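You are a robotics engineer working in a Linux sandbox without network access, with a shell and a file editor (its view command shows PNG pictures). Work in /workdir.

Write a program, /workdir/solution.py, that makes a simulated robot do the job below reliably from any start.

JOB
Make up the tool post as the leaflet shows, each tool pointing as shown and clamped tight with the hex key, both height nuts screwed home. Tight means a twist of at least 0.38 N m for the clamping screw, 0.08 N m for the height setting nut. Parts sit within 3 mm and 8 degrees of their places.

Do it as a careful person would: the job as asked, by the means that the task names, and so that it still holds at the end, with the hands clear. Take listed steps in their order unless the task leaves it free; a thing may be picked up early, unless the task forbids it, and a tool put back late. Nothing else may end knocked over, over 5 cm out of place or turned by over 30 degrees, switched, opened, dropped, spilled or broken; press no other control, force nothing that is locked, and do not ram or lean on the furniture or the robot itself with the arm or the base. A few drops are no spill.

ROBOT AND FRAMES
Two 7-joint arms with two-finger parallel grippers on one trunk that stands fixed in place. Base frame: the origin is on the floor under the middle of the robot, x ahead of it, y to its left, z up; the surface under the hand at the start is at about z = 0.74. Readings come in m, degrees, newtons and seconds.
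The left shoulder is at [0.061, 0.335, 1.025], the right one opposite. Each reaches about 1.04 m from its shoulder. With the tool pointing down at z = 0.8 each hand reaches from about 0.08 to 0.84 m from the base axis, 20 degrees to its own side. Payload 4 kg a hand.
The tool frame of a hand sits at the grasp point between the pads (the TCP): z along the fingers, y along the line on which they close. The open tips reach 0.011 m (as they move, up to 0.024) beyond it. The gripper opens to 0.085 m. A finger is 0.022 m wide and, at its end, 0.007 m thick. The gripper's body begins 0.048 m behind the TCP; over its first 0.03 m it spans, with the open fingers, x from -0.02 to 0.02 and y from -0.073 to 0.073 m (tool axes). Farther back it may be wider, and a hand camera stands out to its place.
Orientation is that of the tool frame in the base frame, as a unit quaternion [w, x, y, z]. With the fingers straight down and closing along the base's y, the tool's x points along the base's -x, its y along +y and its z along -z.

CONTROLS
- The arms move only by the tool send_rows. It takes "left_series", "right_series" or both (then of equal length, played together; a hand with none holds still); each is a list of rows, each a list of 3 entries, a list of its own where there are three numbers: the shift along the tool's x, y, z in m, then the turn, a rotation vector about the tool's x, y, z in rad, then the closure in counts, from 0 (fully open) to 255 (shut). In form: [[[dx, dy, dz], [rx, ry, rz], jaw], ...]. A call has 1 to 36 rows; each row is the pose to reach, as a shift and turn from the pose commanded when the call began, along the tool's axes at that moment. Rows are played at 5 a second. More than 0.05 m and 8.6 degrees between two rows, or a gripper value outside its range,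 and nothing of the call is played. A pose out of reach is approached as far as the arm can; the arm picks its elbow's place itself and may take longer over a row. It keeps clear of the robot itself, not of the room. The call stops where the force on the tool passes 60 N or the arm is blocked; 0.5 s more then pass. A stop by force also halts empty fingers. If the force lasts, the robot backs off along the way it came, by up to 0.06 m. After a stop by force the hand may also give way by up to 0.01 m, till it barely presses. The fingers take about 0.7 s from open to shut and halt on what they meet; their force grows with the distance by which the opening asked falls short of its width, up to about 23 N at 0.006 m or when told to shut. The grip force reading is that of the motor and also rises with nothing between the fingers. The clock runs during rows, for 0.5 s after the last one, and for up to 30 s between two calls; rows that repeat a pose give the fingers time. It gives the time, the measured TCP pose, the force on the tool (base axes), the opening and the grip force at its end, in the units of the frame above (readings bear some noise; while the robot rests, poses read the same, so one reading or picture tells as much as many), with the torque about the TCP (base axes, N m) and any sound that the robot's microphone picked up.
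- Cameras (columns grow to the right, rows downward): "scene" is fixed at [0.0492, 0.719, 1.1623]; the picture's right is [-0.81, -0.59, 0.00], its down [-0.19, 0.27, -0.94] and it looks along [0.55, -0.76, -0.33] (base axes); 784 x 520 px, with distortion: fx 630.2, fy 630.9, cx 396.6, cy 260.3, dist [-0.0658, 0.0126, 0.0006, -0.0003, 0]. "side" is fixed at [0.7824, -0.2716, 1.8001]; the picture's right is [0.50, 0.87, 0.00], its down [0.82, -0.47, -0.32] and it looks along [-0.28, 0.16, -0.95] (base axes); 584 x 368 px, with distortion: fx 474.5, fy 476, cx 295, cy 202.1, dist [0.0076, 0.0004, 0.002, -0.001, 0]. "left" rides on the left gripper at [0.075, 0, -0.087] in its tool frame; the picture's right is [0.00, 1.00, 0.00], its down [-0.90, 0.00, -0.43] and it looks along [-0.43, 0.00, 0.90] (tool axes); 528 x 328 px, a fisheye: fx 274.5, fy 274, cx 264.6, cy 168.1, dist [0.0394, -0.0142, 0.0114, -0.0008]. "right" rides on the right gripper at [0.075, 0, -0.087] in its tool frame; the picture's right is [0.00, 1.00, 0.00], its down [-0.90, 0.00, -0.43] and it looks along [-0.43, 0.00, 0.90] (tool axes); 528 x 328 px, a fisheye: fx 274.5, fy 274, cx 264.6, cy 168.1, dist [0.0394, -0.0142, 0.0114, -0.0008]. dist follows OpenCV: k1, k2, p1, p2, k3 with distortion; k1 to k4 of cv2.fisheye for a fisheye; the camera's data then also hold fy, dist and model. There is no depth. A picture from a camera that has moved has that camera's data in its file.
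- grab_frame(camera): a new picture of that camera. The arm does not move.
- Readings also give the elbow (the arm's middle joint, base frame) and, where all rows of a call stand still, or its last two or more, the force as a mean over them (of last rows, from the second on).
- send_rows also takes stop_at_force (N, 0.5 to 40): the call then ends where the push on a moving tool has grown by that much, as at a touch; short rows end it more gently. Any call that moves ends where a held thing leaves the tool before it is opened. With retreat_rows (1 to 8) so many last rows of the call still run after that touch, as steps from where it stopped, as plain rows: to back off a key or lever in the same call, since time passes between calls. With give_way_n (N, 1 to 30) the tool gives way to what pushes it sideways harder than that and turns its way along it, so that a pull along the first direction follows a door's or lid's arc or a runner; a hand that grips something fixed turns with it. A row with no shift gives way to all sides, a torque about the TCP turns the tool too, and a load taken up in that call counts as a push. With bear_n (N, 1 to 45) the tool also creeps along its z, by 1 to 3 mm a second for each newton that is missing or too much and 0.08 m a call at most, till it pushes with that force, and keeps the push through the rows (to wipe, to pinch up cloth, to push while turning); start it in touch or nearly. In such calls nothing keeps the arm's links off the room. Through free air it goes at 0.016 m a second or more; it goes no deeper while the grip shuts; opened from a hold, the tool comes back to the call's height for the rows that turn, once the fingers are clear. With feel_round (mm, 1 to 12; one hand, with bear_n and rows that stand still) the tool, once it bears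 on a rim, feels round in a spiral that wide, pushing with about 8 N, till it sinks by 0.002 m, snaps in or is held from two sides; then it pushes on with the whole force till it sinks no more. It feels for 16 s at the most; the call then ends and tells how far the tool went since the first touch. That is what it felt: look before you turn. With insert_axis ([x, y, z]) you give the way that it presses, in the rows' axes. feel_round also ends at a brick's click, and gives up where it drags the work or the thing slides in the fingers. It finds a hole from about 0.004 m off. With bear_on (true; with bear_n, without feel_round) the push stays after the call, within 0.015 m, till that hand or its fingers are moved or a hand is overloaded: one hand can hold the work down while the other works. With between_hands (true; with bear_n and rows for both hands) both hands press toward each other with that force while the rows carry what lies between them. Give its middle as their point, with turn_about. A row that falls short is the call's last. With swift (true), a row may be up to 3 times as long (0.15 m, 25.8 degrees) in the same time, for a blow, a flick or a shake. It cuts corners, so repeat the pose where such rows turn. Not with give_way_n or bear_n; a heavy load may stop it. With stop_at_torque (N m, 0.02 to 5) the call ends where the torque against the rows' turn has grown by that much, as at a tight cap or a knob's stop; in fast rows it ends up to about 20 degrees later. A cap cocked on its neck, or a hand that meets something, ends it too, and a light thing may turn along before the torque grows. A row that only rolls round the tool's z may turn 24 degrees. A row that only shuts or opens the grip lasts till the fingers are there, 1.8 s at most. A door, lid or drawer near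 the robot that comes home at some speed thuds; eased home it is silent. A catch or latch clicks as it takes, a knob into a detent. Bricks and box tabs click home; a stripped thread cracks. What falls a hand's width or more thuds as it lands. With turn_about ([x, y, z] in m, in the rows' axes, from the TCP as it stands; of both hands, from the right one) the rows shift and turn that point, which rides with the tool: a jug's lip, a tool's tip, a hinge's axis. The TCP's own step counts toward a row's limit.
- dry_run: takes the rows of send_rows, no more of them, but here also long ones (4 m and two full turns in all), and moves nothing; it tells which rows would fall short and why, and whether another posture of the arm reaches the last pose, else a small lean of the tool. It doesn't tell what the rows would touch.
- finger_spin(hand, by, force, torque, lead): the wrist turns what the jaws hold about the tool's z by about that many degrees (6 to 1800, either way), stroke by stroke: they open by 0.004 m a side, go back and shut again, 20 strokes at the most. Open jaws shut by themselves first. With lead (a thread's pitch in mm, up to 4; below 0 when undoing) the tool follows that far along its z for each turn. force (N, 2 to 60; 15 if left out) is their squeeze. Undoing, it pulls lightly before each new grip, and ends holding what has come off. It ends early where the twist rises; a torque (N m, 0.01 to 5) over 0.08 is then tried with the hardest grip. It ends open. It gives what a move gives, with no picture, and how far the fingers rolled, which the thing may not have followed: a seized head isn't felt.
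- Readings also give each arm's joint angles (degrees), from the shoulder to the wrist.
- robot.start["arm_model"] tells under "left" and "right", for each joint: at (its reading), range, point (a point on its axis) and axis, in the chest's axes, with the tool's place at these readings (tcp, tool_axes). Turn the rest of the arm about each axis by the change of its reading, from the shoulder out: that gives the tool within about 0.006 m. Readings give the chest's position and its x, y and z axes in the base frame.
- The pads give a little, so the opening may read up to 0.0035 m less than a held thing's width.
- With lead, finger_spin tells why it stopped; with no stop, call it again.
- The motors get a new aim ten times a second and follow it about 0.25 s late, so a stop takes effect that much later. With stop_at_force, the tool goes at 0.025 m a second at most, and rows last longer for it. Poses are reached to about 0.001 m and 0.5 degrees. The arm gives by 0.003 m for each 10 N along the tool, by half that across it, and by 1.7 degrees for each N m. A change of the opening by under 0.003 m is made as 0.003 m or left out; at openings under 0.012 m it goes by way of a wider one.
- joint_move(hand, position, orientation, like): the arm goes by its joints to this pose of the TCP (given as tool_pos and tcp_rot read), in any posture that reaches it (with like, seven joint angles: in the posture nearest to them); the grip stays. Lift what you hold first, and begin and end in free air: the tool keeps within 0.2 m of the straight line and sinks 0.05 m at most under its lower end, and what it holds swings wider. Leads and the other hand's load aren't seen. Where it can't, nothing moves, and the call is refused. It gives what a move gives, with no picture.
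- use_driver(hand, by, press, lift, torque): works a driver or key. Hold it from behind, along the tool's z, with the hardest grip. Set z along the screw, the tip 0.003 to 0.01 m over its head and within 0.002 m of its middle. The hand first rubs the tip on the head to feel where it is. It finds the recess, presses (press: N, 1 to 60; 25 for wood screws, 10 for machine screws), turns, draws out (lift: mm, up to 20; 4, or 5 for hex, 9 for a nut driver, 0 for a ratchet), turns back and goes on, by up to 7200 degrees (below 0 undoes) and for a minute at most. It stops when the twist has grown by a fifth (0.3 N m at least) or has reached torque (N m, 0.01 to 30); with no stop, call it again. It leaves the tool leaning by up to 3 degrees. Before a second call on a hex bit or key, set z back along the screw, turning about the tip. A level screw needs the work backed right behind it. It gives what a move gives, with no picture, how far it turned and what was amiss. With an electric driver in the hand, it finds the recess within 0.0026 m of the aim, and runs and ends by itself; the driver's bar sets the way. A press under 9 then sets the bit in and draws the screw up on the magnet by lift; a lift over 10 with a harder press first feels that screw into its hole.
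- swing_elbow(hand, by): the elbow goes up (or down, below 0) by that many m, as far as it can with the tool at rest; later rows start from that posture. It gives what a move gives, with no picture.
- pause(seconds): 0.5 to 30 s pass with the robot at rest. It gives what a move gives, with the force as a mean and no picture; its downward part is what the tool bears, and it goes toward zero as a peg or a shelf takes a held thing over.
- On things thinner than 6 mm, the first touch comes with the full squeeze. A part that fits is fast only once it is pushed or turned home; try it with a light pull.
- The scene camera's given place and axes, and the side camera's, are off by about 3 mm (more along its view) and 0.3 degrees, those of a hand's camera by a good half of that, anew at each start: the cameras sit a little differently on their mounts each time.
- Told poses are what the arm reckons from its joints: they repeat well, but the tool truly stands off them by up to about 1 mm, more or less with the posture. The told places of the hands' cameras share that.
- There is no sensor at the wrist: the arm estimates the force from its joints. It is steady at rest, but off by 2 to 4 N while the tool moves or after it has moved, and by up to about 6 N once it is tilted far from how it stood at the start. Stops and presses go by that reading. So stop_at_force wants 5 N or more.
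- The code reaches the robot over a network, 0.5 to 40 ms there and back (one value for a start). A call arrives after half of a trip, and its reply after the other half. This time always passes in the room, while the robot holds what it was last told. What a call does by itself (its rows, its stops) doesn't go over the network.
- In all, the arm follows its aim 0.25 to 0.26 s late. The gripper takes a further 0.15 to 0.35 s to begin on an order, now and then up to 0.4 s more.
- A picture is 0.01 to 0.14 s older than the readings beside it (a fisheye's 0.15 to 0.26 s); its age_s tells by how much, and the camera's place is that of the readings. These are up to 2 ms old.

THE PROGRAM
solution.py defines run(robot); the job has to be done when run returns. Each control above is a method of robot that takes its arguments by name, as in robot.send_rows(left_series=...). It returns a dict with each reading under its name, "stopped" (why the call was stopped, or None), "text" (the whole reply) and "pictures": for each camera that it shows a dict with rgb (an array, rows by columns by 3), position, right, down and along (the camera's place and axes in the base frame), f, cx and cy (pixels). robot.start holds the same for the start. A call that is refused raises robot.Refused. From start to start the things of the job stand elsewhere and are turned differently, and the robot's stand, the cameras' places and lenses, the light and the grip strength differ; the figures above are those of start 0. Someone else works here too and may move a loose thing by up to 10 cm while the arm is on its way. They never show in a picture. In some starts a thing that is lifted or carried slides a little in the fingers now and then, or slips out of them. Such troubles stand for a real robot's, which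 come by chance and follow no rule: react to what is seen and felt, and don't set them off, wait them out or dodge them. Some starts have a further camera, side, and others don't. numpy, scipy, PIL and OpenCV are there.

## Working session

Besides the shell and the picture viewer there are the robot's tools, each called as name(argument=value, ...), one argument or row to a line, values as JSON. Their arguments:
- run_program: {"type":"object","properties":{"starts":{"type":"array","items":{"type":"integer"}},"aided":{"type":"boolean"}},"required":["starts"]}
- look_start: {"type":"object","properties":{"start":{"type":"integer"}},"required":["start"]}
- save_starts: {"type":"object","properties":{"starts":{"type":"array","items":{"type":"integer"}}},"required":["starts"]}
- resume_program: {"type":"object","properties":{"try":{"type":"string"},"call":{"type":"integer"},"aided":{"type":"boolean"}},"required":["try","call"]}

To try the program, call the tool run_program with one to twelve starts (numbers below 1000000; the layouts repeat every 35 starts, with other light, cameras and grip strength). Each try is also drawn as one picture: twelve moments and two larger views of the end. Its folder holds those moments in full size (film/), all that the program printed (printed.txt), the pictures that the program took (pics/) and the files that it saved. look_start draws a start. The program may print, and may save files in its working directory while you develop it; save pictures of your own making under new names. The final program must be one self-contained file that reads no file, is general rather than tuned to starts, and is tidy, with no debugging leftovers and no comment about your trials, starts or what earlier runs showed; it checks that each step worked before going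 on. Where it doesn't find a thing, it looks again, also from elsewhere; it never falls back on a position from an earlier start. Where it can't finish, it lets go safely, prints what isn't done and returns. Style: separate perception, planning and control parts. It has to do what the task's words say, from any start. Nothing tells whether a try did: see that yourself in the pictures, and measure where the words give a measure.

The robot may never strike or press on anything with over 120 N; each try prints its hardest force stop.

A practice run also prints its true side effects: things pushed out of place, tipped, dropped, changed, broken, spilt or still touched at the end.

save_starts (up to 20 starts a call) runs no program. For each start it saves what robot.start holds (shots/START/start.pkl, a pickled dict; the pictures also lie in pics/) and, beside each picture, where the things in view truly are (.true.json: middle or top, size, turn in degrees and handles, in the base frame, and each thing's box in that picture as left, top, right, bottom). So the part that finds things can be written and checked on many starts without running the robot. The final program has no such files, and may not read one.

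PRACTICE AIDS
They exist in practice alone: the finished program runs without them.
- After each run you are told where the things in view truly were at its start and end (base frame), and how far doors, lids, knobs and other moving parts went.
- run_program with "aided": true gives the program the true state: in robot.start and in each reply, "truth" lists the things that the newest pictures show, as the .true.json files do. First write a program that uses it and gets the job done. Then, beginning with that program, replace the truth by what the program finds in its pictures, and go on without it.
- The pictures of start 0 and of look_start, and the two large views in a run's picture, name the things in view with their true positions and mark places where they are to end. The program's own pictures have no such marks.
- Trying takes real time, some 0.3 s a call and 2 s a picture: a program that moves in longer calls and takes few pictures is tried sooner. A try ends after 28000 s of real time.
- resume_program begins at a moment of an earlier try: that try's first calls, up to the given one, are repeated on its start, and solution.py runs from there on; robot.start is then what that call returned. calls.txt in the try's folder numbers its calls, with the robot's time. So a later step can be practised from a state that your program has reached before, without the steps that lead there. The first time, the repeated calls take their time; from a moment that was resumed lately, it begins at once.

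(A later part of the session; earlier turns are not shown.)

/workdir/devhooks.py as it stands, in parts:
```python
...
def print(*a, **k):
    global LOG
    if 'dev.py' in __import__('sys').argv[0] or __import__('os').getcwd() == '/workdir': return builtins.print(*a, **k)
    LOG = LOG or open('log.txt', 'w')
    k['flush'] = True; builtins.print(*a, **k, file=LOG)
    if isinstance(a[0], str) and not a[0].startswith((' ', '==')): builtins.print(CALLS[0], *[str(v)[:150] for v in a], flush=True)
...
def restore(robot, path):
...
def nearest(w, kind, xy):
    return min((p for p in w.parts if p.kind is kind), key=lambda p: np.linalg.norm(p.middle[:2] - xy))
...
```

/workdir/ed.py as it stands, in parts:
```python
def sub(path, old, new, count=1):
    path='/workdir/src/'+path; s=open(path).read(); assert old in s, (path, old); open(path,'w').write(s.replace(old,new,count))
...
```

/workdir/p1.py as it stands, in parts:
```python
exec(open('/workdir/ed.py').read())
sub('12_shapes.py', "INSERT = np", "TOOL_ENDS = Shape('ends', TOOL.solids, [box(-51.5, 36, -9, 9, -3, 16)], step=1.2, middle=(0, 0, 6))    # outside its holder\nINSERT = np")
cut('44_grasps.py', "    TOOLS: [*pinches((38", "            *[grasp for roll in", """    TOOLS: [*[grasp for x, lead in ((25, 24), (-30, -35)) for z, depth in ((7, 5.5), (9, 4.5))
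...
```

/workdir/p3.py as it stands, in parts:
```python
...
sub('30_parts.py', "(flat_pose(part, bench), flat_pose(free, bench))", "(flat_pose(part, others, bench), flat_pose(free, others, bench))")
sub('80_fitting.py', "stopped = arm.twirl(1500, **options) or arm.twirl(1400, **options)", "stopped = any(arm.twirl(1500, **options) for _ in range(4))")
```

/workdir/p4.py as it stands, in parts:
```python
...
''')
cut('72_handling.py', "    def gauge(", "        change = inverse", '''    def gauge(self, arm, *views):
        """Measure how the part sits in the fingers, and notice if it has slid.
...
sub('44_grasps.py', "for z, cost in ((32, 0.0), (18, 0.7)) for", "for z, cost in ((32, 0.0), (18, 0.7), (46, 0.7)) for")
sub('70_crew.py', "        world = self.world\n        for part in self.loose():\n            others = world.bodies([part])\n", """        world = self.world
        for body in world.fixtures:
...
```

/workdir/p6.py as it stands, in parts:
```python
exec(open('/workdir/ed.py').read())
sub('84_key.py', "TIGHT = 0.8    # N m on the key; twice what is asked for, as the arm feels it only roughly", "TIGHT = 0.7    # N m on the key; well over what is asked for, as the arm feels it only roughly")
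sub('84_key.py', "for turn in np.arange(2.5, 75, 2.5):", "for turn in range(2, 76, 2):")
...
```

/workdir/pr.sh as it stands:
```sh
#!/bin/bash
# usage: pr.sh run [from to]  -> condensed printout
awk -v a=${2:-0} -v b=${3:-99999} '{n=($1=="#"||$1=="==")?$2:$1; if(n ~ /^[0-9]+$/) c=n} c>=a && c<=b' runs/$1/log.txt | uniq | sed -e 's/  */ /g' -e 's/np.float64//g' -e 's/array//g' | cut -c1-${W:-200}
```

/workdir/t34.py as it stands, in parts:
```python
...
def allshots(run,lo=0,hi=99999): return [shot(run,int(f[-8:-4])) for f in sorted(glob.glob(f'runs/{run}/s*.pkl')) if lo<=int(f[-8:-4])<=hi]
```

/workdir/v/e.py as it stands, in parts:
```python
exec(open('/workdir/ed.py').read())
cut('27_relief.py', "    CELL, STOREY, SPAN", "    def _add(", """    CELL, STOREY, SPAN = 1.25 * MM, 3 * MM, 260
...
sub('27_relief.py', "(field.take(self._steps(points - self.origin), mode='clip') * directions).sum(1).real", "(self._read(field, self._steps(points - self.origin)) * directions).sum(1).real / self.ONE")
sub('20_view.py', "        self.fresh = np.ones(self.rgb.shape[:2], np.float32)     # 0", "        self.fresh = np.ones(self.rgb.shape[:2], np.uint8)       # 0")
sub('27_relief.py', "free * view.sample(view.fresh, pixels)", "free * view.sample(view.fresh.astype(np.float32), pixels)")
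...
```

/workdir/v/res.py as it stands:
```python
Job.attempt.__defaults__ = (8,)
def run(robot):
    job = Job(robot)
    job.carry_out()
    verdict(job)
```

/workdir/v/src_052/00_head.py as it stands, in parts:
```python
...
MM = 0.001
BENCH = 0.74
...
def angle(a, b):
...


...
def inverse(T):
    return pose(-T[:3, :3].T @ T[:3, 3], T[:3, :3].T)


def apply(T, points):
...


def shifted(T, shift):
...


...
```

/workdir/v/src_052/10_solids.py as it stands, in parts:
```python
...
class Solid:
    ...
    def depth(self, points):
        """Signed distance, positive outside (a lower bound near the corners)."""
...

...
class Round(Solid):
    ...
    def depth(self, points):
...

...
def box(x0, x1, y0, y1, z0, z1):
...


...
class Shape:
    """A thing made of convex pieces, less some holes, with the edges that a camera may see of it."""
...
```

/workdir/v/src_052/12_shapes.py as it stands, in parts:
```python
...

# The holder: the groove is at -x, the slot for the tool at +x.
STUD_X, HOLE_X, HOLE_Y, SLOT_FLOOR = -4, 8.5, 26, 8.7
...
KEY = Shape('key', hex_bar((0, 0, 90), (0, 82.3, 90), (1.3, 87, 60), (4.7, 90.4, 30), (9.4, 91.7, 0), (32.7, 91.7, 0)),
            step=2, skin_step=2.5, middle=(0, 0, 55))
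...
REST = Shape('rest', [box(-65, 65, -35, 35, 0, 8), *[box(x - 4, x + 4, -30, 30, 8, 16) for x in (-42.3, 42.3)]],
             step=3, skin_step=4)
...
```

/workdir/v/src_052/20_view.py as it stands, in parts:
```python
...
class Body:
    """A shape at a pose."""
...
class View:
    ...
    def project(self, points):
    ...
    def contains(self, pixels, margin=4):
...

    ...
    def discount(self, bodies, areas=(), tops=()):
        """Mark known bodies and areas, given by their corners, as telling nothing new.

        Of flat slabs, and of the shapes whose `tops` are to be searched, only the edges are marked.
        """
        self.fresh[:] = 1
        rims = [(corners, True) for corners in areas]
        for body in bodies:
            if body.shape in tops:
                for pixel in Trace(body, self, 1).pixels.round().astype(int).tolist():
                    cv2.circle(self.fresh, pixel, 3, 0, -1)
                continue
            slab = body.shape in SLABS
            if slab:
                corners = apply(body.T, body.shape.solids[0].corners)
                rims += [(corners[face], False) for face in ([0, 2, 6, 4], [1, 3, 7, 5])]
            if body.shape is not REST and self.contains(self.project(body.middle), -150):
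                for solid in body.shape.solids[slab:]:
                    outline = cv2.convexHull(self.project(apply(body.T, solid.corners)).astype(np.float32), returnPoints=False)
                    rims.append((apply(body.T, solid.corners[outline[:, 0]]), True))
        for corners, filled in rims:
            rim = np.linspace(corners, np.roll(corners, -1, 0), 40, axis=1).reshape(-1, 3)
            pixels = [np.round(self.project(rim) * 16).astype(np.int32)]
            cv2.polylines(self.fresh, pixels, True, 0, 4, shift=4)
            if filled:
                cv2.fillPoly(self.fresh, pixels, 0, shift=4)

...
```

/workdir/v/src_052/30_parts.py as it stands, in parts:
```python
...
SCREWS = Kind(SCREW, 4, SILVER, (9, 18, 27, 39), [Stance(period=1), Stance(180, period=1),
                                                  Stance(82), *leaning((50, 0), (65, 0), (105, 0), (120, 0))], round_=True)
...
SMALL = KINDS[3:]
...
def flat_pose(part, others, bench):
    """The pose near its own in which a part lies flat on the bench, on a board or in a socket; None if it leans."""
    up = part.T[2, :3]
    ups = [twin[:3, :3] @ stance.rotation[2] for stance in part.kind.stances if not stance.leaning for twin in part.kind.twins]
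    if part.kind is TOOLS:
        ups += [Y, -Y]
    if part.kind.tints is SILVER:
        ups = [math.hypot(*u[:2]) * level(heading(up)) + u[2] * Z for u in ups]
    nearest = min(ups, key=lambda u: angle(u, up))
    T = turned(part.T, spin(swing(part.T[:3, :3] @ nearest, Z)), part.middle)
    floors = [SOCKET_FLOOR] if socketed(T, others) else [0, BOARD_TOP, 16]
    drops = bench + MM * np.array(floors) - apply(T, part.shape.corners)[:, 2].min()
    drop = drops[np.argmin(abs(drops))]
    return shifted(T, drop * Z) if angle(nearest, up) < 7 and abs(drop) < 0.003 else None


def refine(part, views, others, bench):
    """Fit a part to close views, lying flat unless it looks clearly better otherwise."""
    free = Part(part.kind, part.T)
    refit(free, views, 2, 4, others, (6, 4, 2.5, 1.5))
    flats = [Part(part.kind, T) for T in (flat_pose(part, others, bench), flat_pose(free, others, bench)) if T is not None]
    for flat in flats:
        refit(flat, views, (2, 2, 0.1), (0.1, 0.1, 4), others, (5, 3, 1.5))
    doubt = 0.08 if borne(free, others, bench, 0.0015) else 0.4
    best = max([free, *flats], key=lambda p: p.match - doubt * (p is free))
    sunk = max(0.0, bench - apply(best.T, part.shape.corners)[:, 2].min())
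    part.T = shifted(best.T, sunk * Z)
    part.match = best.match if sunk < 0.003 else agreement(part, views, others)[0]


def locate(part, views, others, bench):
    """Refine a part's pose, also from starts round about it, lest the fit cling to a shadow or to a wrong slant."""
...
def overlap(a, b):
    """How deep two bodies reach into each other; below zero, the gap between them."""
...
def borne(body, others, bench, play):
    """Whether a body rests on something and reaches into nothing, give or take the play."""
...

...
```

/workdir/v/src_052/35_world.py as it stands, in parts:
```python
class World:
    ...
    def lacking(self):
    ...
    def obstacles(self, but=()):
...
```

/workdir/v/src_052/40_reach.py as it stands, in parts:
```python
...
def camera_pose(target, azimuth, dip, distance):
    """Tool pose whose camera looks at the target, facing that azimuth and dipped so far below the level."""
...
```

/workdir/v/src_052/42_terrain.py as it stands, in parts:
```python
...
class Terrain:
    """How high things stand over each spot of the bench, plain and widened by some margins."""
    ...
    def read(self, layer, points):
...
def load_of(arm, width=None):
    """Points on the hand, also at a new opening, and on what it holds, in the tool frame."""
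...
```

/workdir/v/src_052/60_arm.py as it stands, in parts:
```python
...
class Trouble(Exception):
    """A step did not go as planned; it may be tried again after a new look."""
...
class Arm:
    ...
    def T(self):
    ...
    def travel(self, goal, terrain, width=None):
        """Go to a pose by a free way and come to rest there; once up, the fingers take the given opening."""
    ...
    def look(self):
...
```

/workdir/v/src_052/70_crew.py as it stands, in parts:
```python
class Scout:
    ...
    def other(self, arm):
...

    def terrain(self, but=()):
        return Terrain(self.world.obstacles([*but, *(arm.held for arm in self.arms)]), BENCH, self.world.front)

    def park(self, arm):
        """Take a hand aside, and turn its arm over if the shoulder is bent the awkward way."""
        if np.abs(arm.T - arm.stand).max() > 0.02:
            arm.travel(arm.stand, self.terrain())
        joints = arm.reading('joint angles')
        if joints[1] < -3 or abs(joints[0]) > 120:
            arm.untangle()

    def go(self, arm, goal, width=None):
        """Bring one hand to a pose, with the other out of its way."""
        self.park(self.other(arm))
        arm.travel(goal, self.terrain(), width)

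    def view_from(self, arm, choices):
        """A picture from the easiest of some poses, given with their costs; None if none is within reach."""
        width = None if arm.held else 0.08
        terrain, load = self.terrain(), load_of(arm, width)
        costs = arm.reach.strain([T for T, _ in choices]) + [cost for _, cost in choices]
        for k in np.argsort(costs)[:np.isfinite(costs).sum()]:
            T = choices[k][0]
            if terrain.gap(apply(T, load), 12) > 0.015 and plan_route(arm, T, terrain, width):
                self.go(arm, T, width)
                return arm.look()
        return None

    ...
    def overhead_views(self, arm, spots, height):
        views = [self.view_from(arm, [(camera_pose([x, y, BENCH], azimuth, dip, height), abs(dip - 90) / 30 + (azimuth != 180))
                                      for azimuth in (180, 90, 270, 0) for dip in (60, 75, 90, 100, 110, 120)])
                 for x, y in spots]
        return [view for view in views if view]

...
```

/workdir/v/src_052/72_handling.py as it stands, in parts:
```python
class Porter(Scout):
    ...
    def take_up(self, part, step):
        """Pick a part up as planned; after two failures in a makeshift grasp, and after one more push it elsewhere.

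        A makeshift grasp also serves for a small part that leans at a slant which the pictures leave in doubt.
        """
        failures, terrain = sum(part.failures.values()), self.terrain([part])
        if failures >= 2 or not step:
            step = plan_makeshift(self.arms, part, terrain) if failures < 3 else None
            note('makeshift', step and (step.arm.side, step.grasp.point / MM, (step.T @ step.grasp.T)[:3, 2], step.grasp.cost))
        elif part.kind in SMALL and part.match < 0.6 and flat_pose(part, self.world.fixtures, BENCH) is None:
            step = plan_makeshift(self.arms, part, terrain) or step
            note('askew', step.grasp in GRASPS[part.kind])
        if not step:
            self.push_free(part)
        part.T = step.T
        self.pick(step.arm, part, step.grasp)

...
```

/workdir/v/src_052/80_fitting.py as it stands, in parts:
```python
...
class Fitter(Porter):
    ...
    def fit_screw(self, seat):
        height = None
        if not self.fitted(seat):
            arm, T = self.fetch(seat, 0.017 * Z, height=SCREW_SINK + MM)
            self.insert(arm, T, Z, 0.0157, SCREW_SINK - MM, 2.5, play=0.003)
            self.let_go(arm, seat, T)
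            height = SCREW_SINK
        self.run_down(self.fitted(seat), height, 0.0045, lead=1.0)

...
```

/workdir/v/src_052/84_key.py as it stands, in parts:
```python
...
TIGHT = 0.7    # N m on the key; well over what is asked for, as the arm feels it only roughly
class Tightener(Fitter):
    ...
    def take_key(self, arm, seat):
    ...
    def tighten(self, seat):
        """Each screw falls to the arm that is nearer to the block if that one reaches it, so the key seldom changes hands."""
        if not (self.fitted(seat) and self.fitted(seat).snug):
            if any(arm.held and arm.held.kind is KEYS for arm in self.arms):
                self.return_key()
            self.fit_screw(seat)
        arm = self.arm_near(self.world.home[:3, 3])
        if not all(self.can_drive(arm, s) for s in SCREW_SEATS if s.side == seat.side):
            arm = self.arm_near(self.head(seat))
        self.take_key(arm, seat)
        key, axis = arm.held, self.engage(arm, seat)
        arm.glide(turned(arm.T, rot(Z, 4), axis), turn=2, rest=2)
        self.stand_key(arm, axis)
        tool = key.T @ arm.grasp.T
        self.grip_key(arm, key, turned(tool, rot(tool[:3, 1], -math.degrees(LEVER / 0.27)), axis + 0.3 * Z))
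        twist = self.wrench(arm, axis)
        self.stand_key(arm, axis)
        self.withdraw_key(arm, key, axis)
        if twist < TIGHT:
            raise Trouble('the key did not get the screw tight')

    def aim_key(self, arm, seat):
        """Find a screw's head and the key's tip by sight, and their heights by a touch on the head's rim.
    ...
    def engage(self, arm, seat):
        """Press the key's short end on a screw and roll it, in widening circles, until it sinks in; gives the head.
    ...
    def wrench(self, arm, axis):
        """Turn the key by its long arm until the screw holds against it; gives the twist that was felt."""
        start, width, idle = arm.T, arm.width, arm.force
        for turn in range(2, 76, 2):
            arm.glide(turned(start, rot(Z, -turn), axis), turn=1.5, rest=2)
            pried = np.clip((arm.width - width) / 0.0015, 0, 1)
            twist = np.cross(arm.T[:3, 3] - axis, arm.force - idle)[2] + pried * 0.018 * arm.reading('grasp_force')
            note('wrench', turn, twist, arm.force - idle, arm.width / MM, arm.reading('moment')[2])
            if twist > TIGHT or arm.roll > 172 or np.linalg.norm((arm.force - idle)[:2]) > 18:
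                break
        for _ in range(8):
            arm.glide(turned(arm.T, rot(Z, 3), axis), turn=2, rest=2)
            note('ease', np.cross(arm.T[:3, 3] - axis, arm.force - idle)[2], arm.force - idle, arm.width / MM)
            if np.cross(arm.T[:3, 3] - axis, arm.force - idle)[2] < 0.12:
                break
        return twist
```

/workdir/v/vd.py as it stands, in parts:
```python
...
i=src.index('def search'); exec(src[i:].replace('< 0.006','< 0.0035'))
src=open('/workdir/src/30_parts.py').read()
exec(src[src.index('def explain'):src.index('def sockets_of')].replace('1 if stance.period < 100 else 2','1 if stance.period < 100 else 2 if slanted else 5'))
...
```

```bash
cd /workdir && cat t52.py p2.sh && cat src/44_grasps.py && grep -n "==.*screw" runs/052_start60/log.txt | head -8; grep -n "==.*screw" runs/052_start67/log.txt | head -5
```

```text
# dataset of small parts that do not stand in sockets: builds cached cases
exec(open('/workdir/t34.py').read())
def survey_case(run):
    k=int(run.split('start')[1])
    if os.path.exists(f'runs/{run}/end.state'): job=restore(None,run+'/end'); ns=job.numbers
    else:
        sts=sorted(glob.glob(f'runs/{run}/c*.state')); sts=[s for s in sts if int(s[-10:-6])>0]
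        if not sts: return None
        job=restore(None,sts[0][5:-6]); ns=[int(f[-8:-4]) for f in sorted(glob.glob(f'runs/{run}/s*.pkl')) if int(f[-8:-4])<=int(sts[0][-10:-6])]
        ns=ns[:8]+ns[12:20]
    views=[]
    for n in ns:
        v=shot(run,n); v.arm=job.arms[v.side=='right']; v.T=v.told@v.arm.mount; views.append(v)
    return job,views,true_things(k)
def cases(runs):
    for run in runs:
        try: c=survey_case(run)
        except Exception as e: print(run,'skip',repr(e)[:80]); continue
        if not c: continue
        job,views,T=c; w=job.world
        if w.home is None: continue
        for t in T:
            kind=next((k for k in (SCREWS,SPINDLES,NUTS) if k.name in t['name']),None)
            if kind and t['tilt']>5: yield run,w,views,kind,np.array(t['centre']),t['tilt']
    for state,lo,hi,true in (('046_start6/c0478',479,510,[0.71,-0.218,0.754]),('046_start6/c0573',574,605,[0.714,-0.2155,0.754]),('046_start6/c0768',769,854,[0.64,0.339,0.745]),('046_start6/c0768',855,944,[0.64,0.339,0.745])):
        if runs[0].endswith('1'): yield state,restore(None,state).world,allshots('046_start6',lo,hi),SCREWS,np.array(true),81
RUNS=["039_start11","039_start2","039_start3","039_start6","040_start35","040_start36","040_start38","040_start45","040_start51","041_start1","041_start3","041_start4","041_start5","041_start6","041_start7","041_start2"]
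if __name__=='__main__':
    if len(sys.argv)>3: exec(open(sys.argv[3]).read())
    for run,w,views,kind,true,tilt in cases(RUNS[int(sys.argv[1])::int(sys.argv[2])]):
        known=[b for b in w.bodies() if not(getattr(b,'kind',None) in(SCREWS,SPINDLES,NUTS) and np.linalg.norm((b.middle-true)[:2])<0.014)]
        for v in views: v.discount(known,w.blind_areas())
        t=time.process_time(); relief=Relief(views,BENCH,true-0.05,true+0.05,20)
        cells=relief.cells(sorted(kind.heights),SILVER,BUSY,7); near=cells[np.linalg.norm((cells-true)[:,:2],axis=1)<0.02]
        t=time.process_time(); p=explain([kind],relief,views,near,known) if len(near) else None
        d=(p.middle-true)/MM if p else None
        print('ok ' if p and np.linalg.norm(d)<3.5 and abs(angle(p.T[:3,2],Z)-tilt)<10 else 'BAD' if p else '---',run,kind.name,true,tilt,len(near),*((np.round(d,1),round(angle(p.T[:3,2],Z)),round(p.match,2)) if p else ()),'t%.1f'%(time.process_time()-t),flush=True)
#!/bin/bash
cd /workdir; export OMP_NUM_THREADS=1 OPENBLAS_NUM_THREADS=1; s=$1; shift
for i in 0 1; do python3 $s $i 2 "$@" > v/o$i.txt 2>&1 & done; wait; cat v/o[01].txt


class Grasp:
    """A way to hold a part: the tool's pose in the part's frame, the opening, and how poor a hold it is.

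    The point of the part lies `aside` from the middle of the pads and `depth` behind their tips. A grasp that can bring
    the part to its place has a `lead`: the shift from that place at which the fingers must let go. In a `hanging` grasp
    the part swings unless it is upright.
    """

    def __init__(self, point, closing, approach, width, aside, depth, cost, lead, hanging=False):
        R = frame(approach, closing)
        self.point, self.width, self.cost, self.hanging = np.array(point) * MM, width * MM, cost, hanging
        self.T = pose(self.point - MM * (aside * R[:, 0] + (tip_reach(width) - depth) * R[:, 2]), R)
        self.shallow = depth < 3.5 and lead is None
        self.lead = None if lead is None else pose(np.array(lead) * MM)


def pinches(point, closing, approach, width, pads, cost=0.0, lead=None, hanging=False):
    """Grasps at one point, with the hand either way round. Each of the pads is (pitch, aside, depth)."""
    return [Grasp(point, sign * closing, rot(closing, pitch) @ approach, width, sign * aside, depth,
                  cost + (pitch / 70) ** 2 + 0.4 * max(0.0, 5.5 - depth), lead, hanging)
            for pitch, aside, depth in pads for sign in BOTH]


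def either_way(*pads):
    return [(sign * pitch, sign * aside, depth) for pitch, aside, depth in pads for sign in BOTH]


GRASPS = {
    PLUNGERS: [*pinches((-5, 0, 8), Y, -Z, 15.8, [(0, -6, 6.3)], lead=(-12, 0, 0)),
               *pinches((0, 0, 11), Y, -Z, 15.8, [(0, 0, 8), (20, 0, 5.5)]),
               *pinches((2.5, 0, 12.3), Y, -Z, 15.8, [(45, 0, 3.5)]),
               *pinches((0, 0, 13), Y, -Z, 15.8, [(0, 0, 2)], 1.0),
               *pinches((7, 0, 8), Y, -X, 15.8, [(0, 0, 10), (0, 0, 2), *either_way((25, 3, 6))]),
               *pinches((0, 0, 11), X, -Z, 19.8, [(0, 0, 8), (25, 0, 5)])],
    SPINDLES: [*pinches((0, 0, 41), Y, -Z, 13.9, [(0, 0, 6), (20, -3, 6)], lead=(0, 0, 2)),
               *pinches((0, 0, 38.5), Y, -Z, 13.9, [(67, -6.5, 5), (82, -6, 8)], lead=(0, 0, 4)),
               *pinches((0, 0, 30), Y, -Z, 21.4, [(37, 4, 6), (52, 4, 6)], 2.0, lead=(0, 0, 4)),
               *pinches((0, 0, 14), Y, Z, 13.9, [(0, 0, 6), (-60, -4, 3.8), (-98, 0, 6)], 1.0),
               *pinches((0, 0, 22), rot(Y, -8) @ Z, rot(Y, -8) @ -X, 44, [(0, 0, 7), (0, 5, 7), (0, -5, 7)], 1.5)],
    HOLDERS: [*[grasp for yaw, cost in ((0, 0.0), (45, 0.7), (90, 0.7), (135, 0.7)) for grasp in pinches(
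                  (STUD_X, 0, 49), level(yaw), -Z, 7.3, [(0, 0, 6.5), *either_way((18, 0, 6))], cost, (0, 0, 8), True)],
              *[grasp for s in BOTH for grasp in (
                  *pinches((0, s * 27, 26), X, -Z, 35, [(0, 0, 14), (-s * 45, 0, 12)], 2.0),
                  *pinches((0, s * 30, 19), X, -s * Y, 35, [(0, 0, 14)], 2.0),
                  *[g for t in BOTH for g in pinches((t * 7, s * 27, 19), Z, -t * X, 37.5, [(0, 0, 12), (s * t * 45, 0, 12)], 2.0)])]],
    TOOLS: [*[grasp for x, lead in ((29, 25), (-34, -36)) for z, depth in ((7, 5.5), (9, 4.5))
              for grasp in pinches((x, 0, z), Y, -Z, 11.8, [(0, 0, depth)], lead=(lead, 0, 1.3))],
            *[grasp for roll in (0, 90, 180, 270) for x in (-42, -3, 38) for grasp in pinches(
                np.array([x, 0, 6]) + rot(X, roll) @ Z, rot(X, roll) @ Y, rot(X, roll) @ -Z, 11.9,
                [(0, 0, 5.5), *either_way((25, 7, 4.2))], abs(x) / 60)]],
    SCREWS: [*pinches((0, 0, 26), Y, -Z, 13, [(0, 0, 5), (25, -7, 3.5)], lead=(0, 0, 0)),
             *pinches((0, 0, 24), Y, -Z, 13, [(37, 7, 3.9), (52, 6, 3.6), (67, 3, 3.7), (82, -1, 5.5)], lead=(0, 0, 1)),
             *pinches((0, 0, 8), Y, Z, 7.5, [(0, 0, 5), (-50, -8, 2.5), (-98, -2, 3.2)], 1.0),
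             *pinches((0, 0, 14), rot(Y, -8) @ Z, rot(Y, -8) @ -X, 28.3, [(0, 0, 4.2)], 1.5),
             *pinches((0, 0, 14), rot(Y, -8) @ Z, rot(Y, -8) @ -X, 28.3, either_way((0, 9, 4)), 2.5)],
    NUTS: [*pinches((0, 0, 26), Y, -Z, 21.8, [(0, 0, 7)], lead=(0, 0, 0)),
           *pinches((0, 0, 25), Y, -Z, 21.8, [(20, 2, 6), (38, 4, 7), (53, 4, 7), (68, 3, 7), (98, 0, 8)]),
           *pinches((0, 0, 2), Y, Z, 29.5, [(0, 0, 8), (-40, -3, 7)], 1.0),
           *pinches((0, 0, 15.5), Z, -X, 31, [(0, 0, 8)], 1.5)],
    KEYS: [Grasp((0, 0, 91.7), -Y, X, 6, 0, 15, 0.0, (0, 0, 0)),
           *[grasp for s in BOTH for z, cost in ((32, 0.0), (18, 0.7), (46, 0.7)) for grasp in pinches(
               (0, 0, z), X, s * Y, 6.9, [(0, 0, 6), (0, 0, 2), *either_way((25, 3, 5))], cost)]]}

# The ways in which a part may be put down between two grasps.
RESTS = {PLUNGERS: [np.eye(3), rot(Y, -90)], SPINDLES: [np.eye(3), rot(Y, -82)], TOOLS: [np.eye(3)], SCREWS: [rot(Y, -82)],
         HOLDERS: [np.eye(3), rot(X, 90), rot(X, -90), rot(Y, 90), rot(Y, -90)], NUTS: [np.eye(3), rot(Y, -98)]}

# The free room that each needs about its middle for that.
FOOTPRINTS = {PLUNGERS: 0.025, SPINDLES: 0.032, TOOLS: 0.058, SCREWS: 0.03, HOLDERS: 0.052, NUTS: 0.03, KEYS: 0.06}
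194:== 520 fit the near left screw 0 t 758.2 wall 1107 cpu 134
214:== 564 fit the far left screw 0 t 1003.0 wall 1384 cpu 140
233:== 610 fit the far right screw 0 t 1312.9 wall 1692 cpu 146
245:== 634 fit the far right screw 1 t 1349.4 wall 1738 cpu 154
265:== 688 fit the near right screw 0 t 1609.5 wall 2031 cpu 163
290:== 742 tighten the near left screw 0 t 1877.3 wall 2291 cpu 169
340:== 841 tighten the far left screw 0 t 2028.7 wall 2482 cpu 175
344:== 848 tighten the far left screw 1 t 2037.1 wall 2496 cpu 175
149:== 374 fit the near left screw 0 t 549.7 wall 1127 cpu 252
169:== 412 fit the far left screw 0 t 879.5 wall 1472 cpu 256
181:== 435 fit the far left screw 1 t 921.1 wall 1520 cpu 262
199:== 497 fit the far right screw 0 t 1190.6 wall 1778 cpu 273
217:== 538 fit the near right screw 0 t 1414.2 wall 2010 cpu 279
```

```bash
cd /workdir && for f in runs/04[89]_*/log.txt runs/05*/log.txt; do echo -n "${f:5:11} "; grep -m1 " survey " $f | cut -c1-60 | tr '\n' ' '; echo " empty-finds: $(grep -c "found \[\] {'" $f)  gone: $(grep -c ' gone ' $f)"; done
```

```text
048_start0/    78 survey {} 3 [655.12 -20.03 739.17]   empty-finds: 0  gone: 0
048_start1/    78 survey {} 3 [654.67 -19.46 738.96]   empty-finds: 0  gone: 0
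048_start10    76 survey {} 3 [705.72  29.7  739.22]   empty-finds: 0  gone: 1
048_start11  empty-finds: 0  gone: 0
048_start13    78 survey {} 3 [655.33  30.59 739.36]   empty-finds: 0  gone: 0
048_start18  empty-finds: 0  gone: 0
048_start19    72 survey {'screw': 1} 3 [756.2   79.9  740.12]   empty-finds: 4  gone: 2
048_start2/    78 survey {} 3 [655.14  31.22 739.29]   empty-finds: 0  gone: 0
048_start20    75 survey {} 3 [ 655.52 -119.92  739.54]   empty-finds: 0  gone: 0
048_start4/    78 survey {} 3 [654.24  29.26 739.56]   empty-finds: 0  gone: 0
048_start5/  empty-finds: 0  gone: 0
048_start9/  empty-finds: 0  gone: 0
049_start11    78 survey {} 3 [654.03  29.37 739.09]   empty-finds: 5  gone: 0
049_start12    78 survey {'spindle': 1} 3 [653.43  30.21 739.1 ]   empty-finds: 0  gone: 1
049_start14    72 survey {'screw': 1} 3 [705.41 -20.03 739.17]   empty-finds: 7  gone: 0
049_start15    78 survey {} 3 [605.07  29.37 739.  ]   empty-finds: 0  gone: 0
049_start16    73 survey {} 3 [703.99  31.63 739.97]   empty-finds: 0  gone: 0
049_start21    69 survey {'screw': 1} 3 [754.79  79.83 740.22]   empty-finds: 2  gone: 1
049_start22    72 survey {} 3 [755.58 -20.63 739.72]   empty-finds: 5  gone: 0
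049_start23    75 survey {} 3 [704.77  29.98 739.68]   empty-finds: 0  gone: 0
050_start12    78 survey {} 3 [654.03  29.97 739.03]   empty-finds: 6  gone: 2
050_start16  empty-finds: 0  gone: 0
050_start23    75 survey {} 3 [705.11  29.78 739.42]   empty-finds: 1  gone: 0
050_start24    78 survey {} 3 [653.97  30.67 739.58]   empty-finds: 0  gone: 0
050_start25  empty-finds: 0  gone: 0
050_start26  empty-finds: 0  gone: 0
050_start27  empty-finds: 0  gone: 0
050_start28  empty-finds: 0  gone: 0
051_start25    75 survey {} 3 [ 655.26 -120.2   739.56]   empty-finds: 13  gone: 0
051_start26    75 survey {} 3 [654.01 -70.4  739.16]   empty-finds: 1  gone: 0
051_start27    75 survey {'screw': 1} 3 [706.13  81.48 739.77]   empty-finds: 0  gone: 2
051_start28    72 survey {'screw': 1} 3 [ 755.45 -119.41  739.46]   empty-finds: 8  gone: 2
051_start29    78 survey {} 3 [654.15 -19.73 739.32]   empty-finds: 0  gone: 0
051_start30    78 survey {} 3 [604.71 -19.79 739.79]   empty-finds: 0  gone: 0
051_start31    75 survey {} 3 [654.03 -68.56 739.38]   empty-finds: 1  gone: 1
051_start32    78 survey {'screw': 1} 3 [604.44 -69.23 740.07]   empty-finds: 1  gone: 1
051_start33    75 survey {} 3 [705.59  30.7  739.1 ]   empty-finds: 0  gone: 0
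051_start34    75 survey {} 3 [704.91 -69.93 739.51]   empty-finds: 1  gone: 0
052_start1/    78 survey {} 3 [654.66 -19.24 739.13]   empty-finds: 0  gone: 0
052_start16    73 survey {} 3 [703.88  31.53 739.99]   empty-finds: 0  gone: 0
052_start27    75 survey {} 3 [706.08  81.1  739.85]   empty-finds: 2  gone: 0
052_start46    78 survey {} 3 [654.75  29.84 739.21]   empty-finds: 1  gone: 1
052_start49    72 survey {} 3 [704.81 -19.09 739.86]   empty-finds: 0  gone: 0
052_start50    78 survey {} 3 [604.69  30.45 739.51]   empty-finds: 3  gone: 2
052_start60    75 survey {} 3 [ 655.65 -120.09  739.91]   empty-finds: 1  gone: 0
052_start63    72 survey {} 3 [ 754.71 -119.27  739.26]   empty-finds: 0  gone: 0
052_start67    78 survey {} 3 [605.11 -70.12 739.4 ]   empty-finds: 0  gone: 0
052_start69    76 survey {} 3 [703.4  -68.75 739.3 ]   empty-finds: 0  gone: 0
```

```bash
cd /workdir && W=200 ./pr.sh 052_start27 680 900 | grep -v "^ *#" | head -24; ls runs/052_start27/o0695* runs/052_start27/o0722*; python3 -c "
import cv2,glob,numpy as np
fs=sorted(glob.glob('runs/052_start27/o0695*')+glob.glob('runs/052_start27/o0722*')+glob.glob('runs/052_start27/o0866*'))
cv2.imwrite('v/a.png',np.hstack([cv2.imread(f) for f in fs]))"
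```

```text
 685 height 1.69 [-1.5 0.7 1.9] 
 687 DRIFT right holder [-0.1 -1. 0.2 -1. ]; far right screw [-0.1 -0.6 -0.2 0. ]; right tool [ 1.9 0.3 0.5 -1. ]
== 687 fit the near right screw 0 t 1855.2 wall 2275 cpu 174
 687 plan screw inf 
 695 inspect screw [ 0.3 -0.14 -7.87] 0.59 TRUE [117.69 35.57 59.15] yaw 125.0 91 tilt 0 82.0 
 695 plan screw inf 
 695 makeshift None 
fit the near right screw: a screw is not where it should be
== 696 fit the near right screw 1 t 1866.8 wall 2290 cpu 177
 715 found [('screw', ([530.18, 41.28, 760.96]), (0.54))] {} 
 715 plan screw inf 
 722 inspect screw [-9.61 0.21 -6.52] 0.46 TRUE [105.66 106.66 50.19] yaw 125.0 164 tilt 0 82.0 
 722 plan screw inf 
 722 makeshift None 
fit the near right screw: a screw is not where it should be
== 723 fit the near right screw 2 t 1905.6 wall 2345 cpu 193
 742 found [] {'screw': 1} 
 757 found on block [] 
 807 found [] {'screw': 1} 
 859 found [('screw', ([ 608.02, -267.27, 745.04]), (0.42))] {} 
 859 plan screw 12.48 pick r g16 tilt0 | put r g16 tilt0 @[ 0.75 -0.32 0.74] | pick r g4 tilt45 | place r g4 tilt36
 866 inspect screw [ 0.16 -1.07 0.43] 0.44 TRUE [-2.34 -0.49 -1.84] yaw 173.0 47 tilt 81 82.0 
 866 plan screw 9.88 pick r g15 tilt47 | put r g15 tilt48 @[ 0.52 -0.31 0.74] | pick r g4 tilt45 | place r g4 tilt36
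 870 hover [-1.83 -1.37 -0.11] 0.62 TRUE [-0.87 1.13 -1.73] yaw 173.0 -127 tilt 81 82.0 
runs/052_start27/o0695_inspect.jpg
runs/052_start27/o0722_inspect.jpg
```

View /workdir/v/a.png

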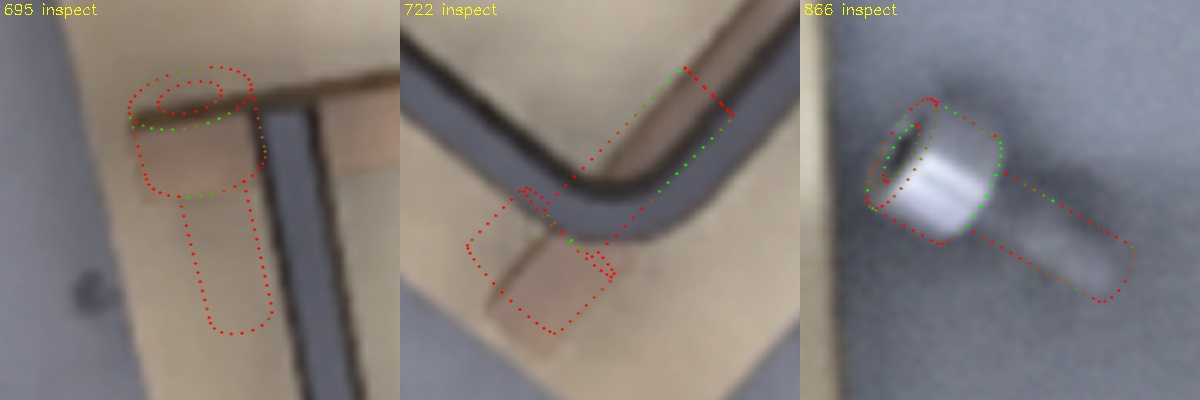

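```bash
cd /workdir && cat ed.py && cat > e1.py <<'EOF'
exec(open('/workdir/ed.py').read())
# 1. hood over the block while a part is lacking
sub('12_shapes.py', """# The holder: the groove""", """ABOVE_BLOCK = Shape('above', [box(-45, 45, -78, 78, 0, 120)], step=50, skin_step=50)    # room for a part that has dropped there

# The holder: the groove""")
sub('70_crew.py', """    def terrain(self, but=()):
        return Terrain(self.world.obstacles([*but, *(arm.held for arm in self.arms)]), BENCH, self.world.front)
""", """    def terrain(self, but=(), wary=False):
        \"\"\"The things in the hands' way; if `wary`, with room on the block for any part that is lacking.\"\"\"
        world = self.world
        bodies = world.obstacles([*but, *(arm.held for arm in self.arms)])
        if wary and world.parts and any(world.lacking().values()):
            bodies.append(Body(ABOVE_BLOCK, world.block.T))
        return Terrain(bodies, BENCH, world.front)
""")
sub('70_crew.py', "arm.travel(arm.stand, self.terrain())", "arm.travel(arm.stand, self.terrain(wary=True))")
sub('70_crew.py', "terrain, load = self.terrain(), load_of(arm, width)", "terrain, load = self.terrain(wary=True), load_of(arm, width)")
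sub('70_crew.py', """                self.go(arm, T, width)
                return arm.look()""", """                self.park(self.other(arm))
                arm.travel(T, terrain, width)
                return arm.look()""")
sub('70_crew.py', """        views = [self.view_from(arm, [(camera_pose([x, y, BENCH], azimuth, dip, height), abs(dip - 90) / 30 + (azimuth != 180))
                                      for azimuth in (180, 90, 270, 0) for dip in (60, 75, 90, 100, 110, 120)])
                 for x, y in spots]
""", """        ways = list(itertools.product((180, 90, 270, 0), (60, 75, 90, 100, 110, 120), (0, 0.035)))
        views = [self.view_from(arm, [(camera_pose([x, y, BENCH], azimuth, dip, height + more),
                                       abs(dip - 90) / 30 + (azimuth != 180) + 60 * more) for azimuth, dip, more in ways])
                 for x, y in spots]
""")
# 2. screw in its hole
sub('80_fitting.py', "SCREW_SINK - MM, 2.5, play=0.003)", "SCREW_SINK - MM, 2.5, play=0.0045)")
# 3. several turns of the key in a row
sub('84_key.py', """        self.take_key(arm, seat)
        key, axis = arm.held, self.engage(arm, seat)
""", """        self.take_key(arm, seat)
        if not any(self.turn_key(arm, seat) > TIGHT for _ in range(3)):
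            raise Trouble('the key did not get the screw tight')

    def turn_key(self, arm, seat):
        \"\"\"Set the key in a screw, turn it by its long arm, and draw it out again; gives the twist that was felt.\"\"\"
        key, axis = arm.held, self.engage(arm, seat)
""")
sub('84_key.py', """        if twist < TIGHT:
            raise Trouble('the key did not get the screw tight')

    def aim_key""", """        return twist

    def aim_key""")
# 4. a small part with nothing beside it cannot lean
sub('30_parts.py', """    return shifted(T, drop * Z) if angle(nearest, up) < 7 and abs(drop) < 0.003 else None
""", """    slant, rise = (25, 0.006) if alone(part, others) else (7, 0.003)
    return shifted(T, drop * Z) if angle(nearest, up) < slant and abs(drop) < rise else None


def alone(part, others):
    \"\"\"Whether a small part has nothing near it to lean on.\"\"\"
    return part.kind in SMALL and all(overlap(part, other) < -0.003 for other in others)
""")
sub('30_parts.py', "doubt = 0.08 if borne(free, others, bench, 0.0015) else 0.4", "doubt = 0.08 if borne(free, others, bench, 0.0015) and not alone(free, others) else 0.4")
sub('72_handling.py', "flat_pose(part, self.world.fixtures, BENCH) is None", "flat_pose(part, self.world.bodies([part]), BENCH) is None")
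# 5. the rest's bars
sub('20_view.py', """            if body.shape is not REST and self.contains(self.project(body.middle), -150):""", """            bearing = body.shape is REST and not any(other.shape is KEY for other in bodies)
            if not bearing and self.contains(self.project(body.middle), -150):""")
sub('20_view.py', """        Of flat slabs, and of the shapes whose `tops` are to be searched, only the edges are marked.
""", """        Of flat slabs, and of the shapes whose `tops` are to be searched, only the edges are marked. The bars of the key's
        rest stay unmarked until the key is known, as it may lie on them.
""")
EOF
python3 e1.py && ./f.sh && cat > t87.py <<'EOF'
exec(open('/workdir/t34.py').read())
CASES=[('052_start49/c0424',425,433,[0.677,0.272]),('052_start60/c0610',611,618,[0.622,-0.34]),('052_start67/c0412',413,419,[0.545,0.239])]
for state,lo,hi,xy in CASES:
    job=restore(None,state); w=job.world; p=nearest(w,SCREWS,xy); views=allshots(state.split('/')[0],lo,hi); o=w.bodies([p]); b=p.middle
    print(state,len(views),np.round(b*1e3,1),angle(p.T[:3,2],Z),[round(overlap(p,x)*1e3,1) for x in o if overlap(p,x)>-0.005])
    locate(p,views,o,BENCH); print('  ',np.round((p.middle-b)*1e3,1),angle(p.T[:3,2],Z),p.match)
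EOF
python3 t87.py; grep -E "^ +(433|618|419) inspect" runs/052_start{49,60,67}/log.txt
```

```text
def sub(path, old, new, count=1):
    path='/workdir/src/'+path; s=open(path).read(); assert old in s, (path, old); open(path,'w').write(s.replace(old,new,count))
def cut(path, a, b, new):
    path='/workdir/src/'+path; s=open(path).read(); i=s.index(a); j=s.index(b,i+1) if b else len(s); open(path,'w').write(s[:i]+new+s[j:])
3460 solution.py
052_start49/c0424 2 [677.5 274.  754.8] 82.18514498517608 [np.float64(-0.6)]
   [ 0.5 -0.2  1.8] 70.85545571101316 0.516118446454589
052_start60/c0610 2 [ 622.5 -340.3  754.9] 81.51842313086124 [np.float64(-0.9)]
   [-1.  -1.3 -1.8] 74.82451402071317 0.49313212985879185
052_start67/c0412 2 [546.4 239.2 754.3] 81.41637121324365 [np.float64(-0.4)]
   [1.2 0.5 0.2] 67.32078847999922 0.5011618210206396
runs/052_start49/log.txt:   433 inspect screw [ 0.48 -0.15  1.76] 0.52 TRUE [ 0.21 -2.69 -3.93] yaw 3.0 120 tilt 81 70.9 
runs/052_start60/log.txt:   618 inspect screw [-1.   -1.25 -1.83] 0.49 TRUE [ 1.8   2.26 -0.42] yaw 4.0 -117 tilt 81 74.8 
runs/052_start67/log.txt:   419 inspect screw [1.24 0.5  0.19] 0.5 TRUE [-0.52 -1.25 -1.8 ] yaw -32.0 90 tilt 81 67.3 
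```

```bash
cd /workdir && cat > e2.py <<'EOF'
exec(open('/workdir/ed.py').read())
sub('30_parts.py', """    \"\"\"Whether a small part has nothing near it to lean on.\"\"\"
    return part.kind in SMALL and all(overlap(part, other) < -0.003 for other in others)
""", """    \"\"\"Whether a small part has nothing near it to lean on.\"\"\"
    points = apply(part.T, part.shape.skin)
    return part.kind in SMALL and not any(
        apply(body.T, solid.corners)[:, 2].max() > points[:, 2].min() + 0.004
        and solid.depth(apply(inverse(body.T), points)).min() < 0.003
        for body in others if overlap(part, body) > -0.004 for solid in body.shape.solids)
""")
EOF
python3 e2.py && ./f.sh && python3 t87.py
```

```text
3464 solution.py
052_start49/c0424 2 [677.5 274.  754.8] 82.18514498517608 [np.float64(-0.6)]
   [ 0.5 -0.2  1.8] 70.85545571101316 0.516118446454589
052_start60/c0610 2 [ 622.5 -340.3  754.9] 81.51842313086124 [np.float64(-0.9)]
   [ 0.  -0.5 -0.4] 81.99646588972975 0.5030948495891102
052_start67/c0412 2 [546.4 239.2 754.3] 81.41637121324365 [np.float64(-0.4)]
   [ 0.9 -0.7  0.2] 81.99214156227377 0.45865177702513316
```

```bash
cd /workdir && ls src && wc -l src/* && cat build.sh && cat f.sh
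```

```text
00_head.py
10_solids.py
12_shapes.py
20_view.py
25_coarse.py
27_relief.py
30_parts.py
31_comb.py
32_key.py
35_world.py
40_reach.py
42_terrain.py
44_grasps.py
46_plan.py
60_arm.py
70_crew.py
72_handling.py
80_fitting.py
84_key.py
86_shove.py
90_job.py
base0.py
cam.py
   101 src/00_head.py
   143 src/10_solids.py
   109 src/12_shapes.py
   248 src/20_view.py
    23 src/25_coarse.py
   184 src/27_relief.py
   379 src/30_parts.py
    80 src/31_comb.py
    89 src/32_key.py
   124 src/35_world.py
    72 src/40_reach.py
   112 src/42_terrain.py
    71 src/44_grasps.py
   276 src/46_plan.py
   167 src/60_arm.py
   232 src/70_crew.py
   209 src/72_handling.py
   349 src/80_fitting.py
   180 src/84_key.py
    97 src/86_shove.py
    72 src/90_job.py
    80 src/base0.py
    50 src/cam.py
  3447 total
#!/bin/bash
# usage: build.sh dev [exp files]  -> development solution.py ; build.sh -> final
cd /workdir
if [ -n "$1" ]; then shift; cat src/[0-9]*.py devhooks.py "$@" > solution.py
else cat src/[0-9]*.py | grep -v -E '^\s*note\(|# dev$' > solution.py; fi
python3 -m py_compile solution.py && wc -l solution.py
#!/bin/bash
# usage: f.sh [tries] -> dev build of the whole job
cd /workdir; printf 'Job.attempt.__defaults__ = (%s,)\ndef run(robot):\n    job = Job(robot)\n    job.carry_out()\n    verdict(job)\n' "${1:-4}" > v/res.py; ./build.sh dev v/res.py
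```

```bash
cd /workdir && cat src/90_job.py
```

```text
class Job(Mover):
    """The leaflet's steps in their order, each tried again when it goes wrong."""

    def steps(self):
        fit = {PLUNGERS: self.fit_plunger, SPINDLES: self.fit_spindle, HOLDERS: self.fit_holder, TOOLS: self.fit_tool,
               SCREWS: self.fit_screw, NUTS: self.fit_nut}
        fitting = [(f'fit {seat.name}', functools.partial(fit[seat.kind], seat)) for seat in SEATS]
        return [('find the things', self.survey), ('draw the block within reach', self.draw_in), *fitting[:-2],
                *[(f'tighten {seat.name}', functools.partial(self.tighten, seat)) for seat in SCREW_SEATS],
                ('put the key back', self.return_key), *fitting[-2:],
                *[(f'check {seat.name}', functools.partial(self.fit_spindle, seat)) for seat in SPINDLE_SEATS],
                ('put the block back', self.push_back)]

    def attempt(self, name, action, tries=10):
        """Tells whether the action got done."""
        trouble = None
        for failures in range(tries):
            note('STEP', name, failures, job=self)
            try:
                if trouble:
                    self.recover(trouble, failures)
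                action()
                return True
            except Trouble as error:
                print(f'{name}: {error}')
                trouble = error
        return False

    def recover(self, trouble, failures):
        if isinstance(trouble, Missing):
            self.presume_seated(trouble.part)
            self.look_for(trouble.part, failures > 1)
        elif failures % 2 == 0 and self.world.home is not None:
            self.empty_hands()
            if failures % 4 == 0:
                self.search_all()

    def empty_hands(self):
        """Put down what is held; where that fails, it may not sit in the fingers as it is thought to."""
        try:
            for arm in self.arms:
                if arm.held and arm.held.kind is KEYS:
                    self.return_key()
                elif arm.held:
                    self.lay_aside(arm.held)
        except Trouble:
            for arm in self.arms:
                if arm.held:
                    self.set_down(arm)
            raise

    def let_be(self):
        """Put down whatever is held, see that the block is in its place, and take both hands away."""
        if any(arm.held for arm in self.arms):
            self.attempt('put down what is held', self.empty_hands, 2)
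        if self.world.home is not None and not any(arm.held for arm in self.arms):
            self.attempt('leave the block in its place', self.push_back, 1)
        for arm in self.arms:
            self.attempt(f'take the {arm.side} hand away', functools.partial(self.park, arm), 2)

    def carry_out(self, first=0):
        steps = self.steps()[first:]
        while steps and self.attempt(*steps[0]):
            steps.pop(0)
        self.let_be()
        print('Not done: ' + ', '.join(name for name, _ in steps) if steps else 'The tool post is made up.')


def run(robot):
    Job(robot).carry_out()
```

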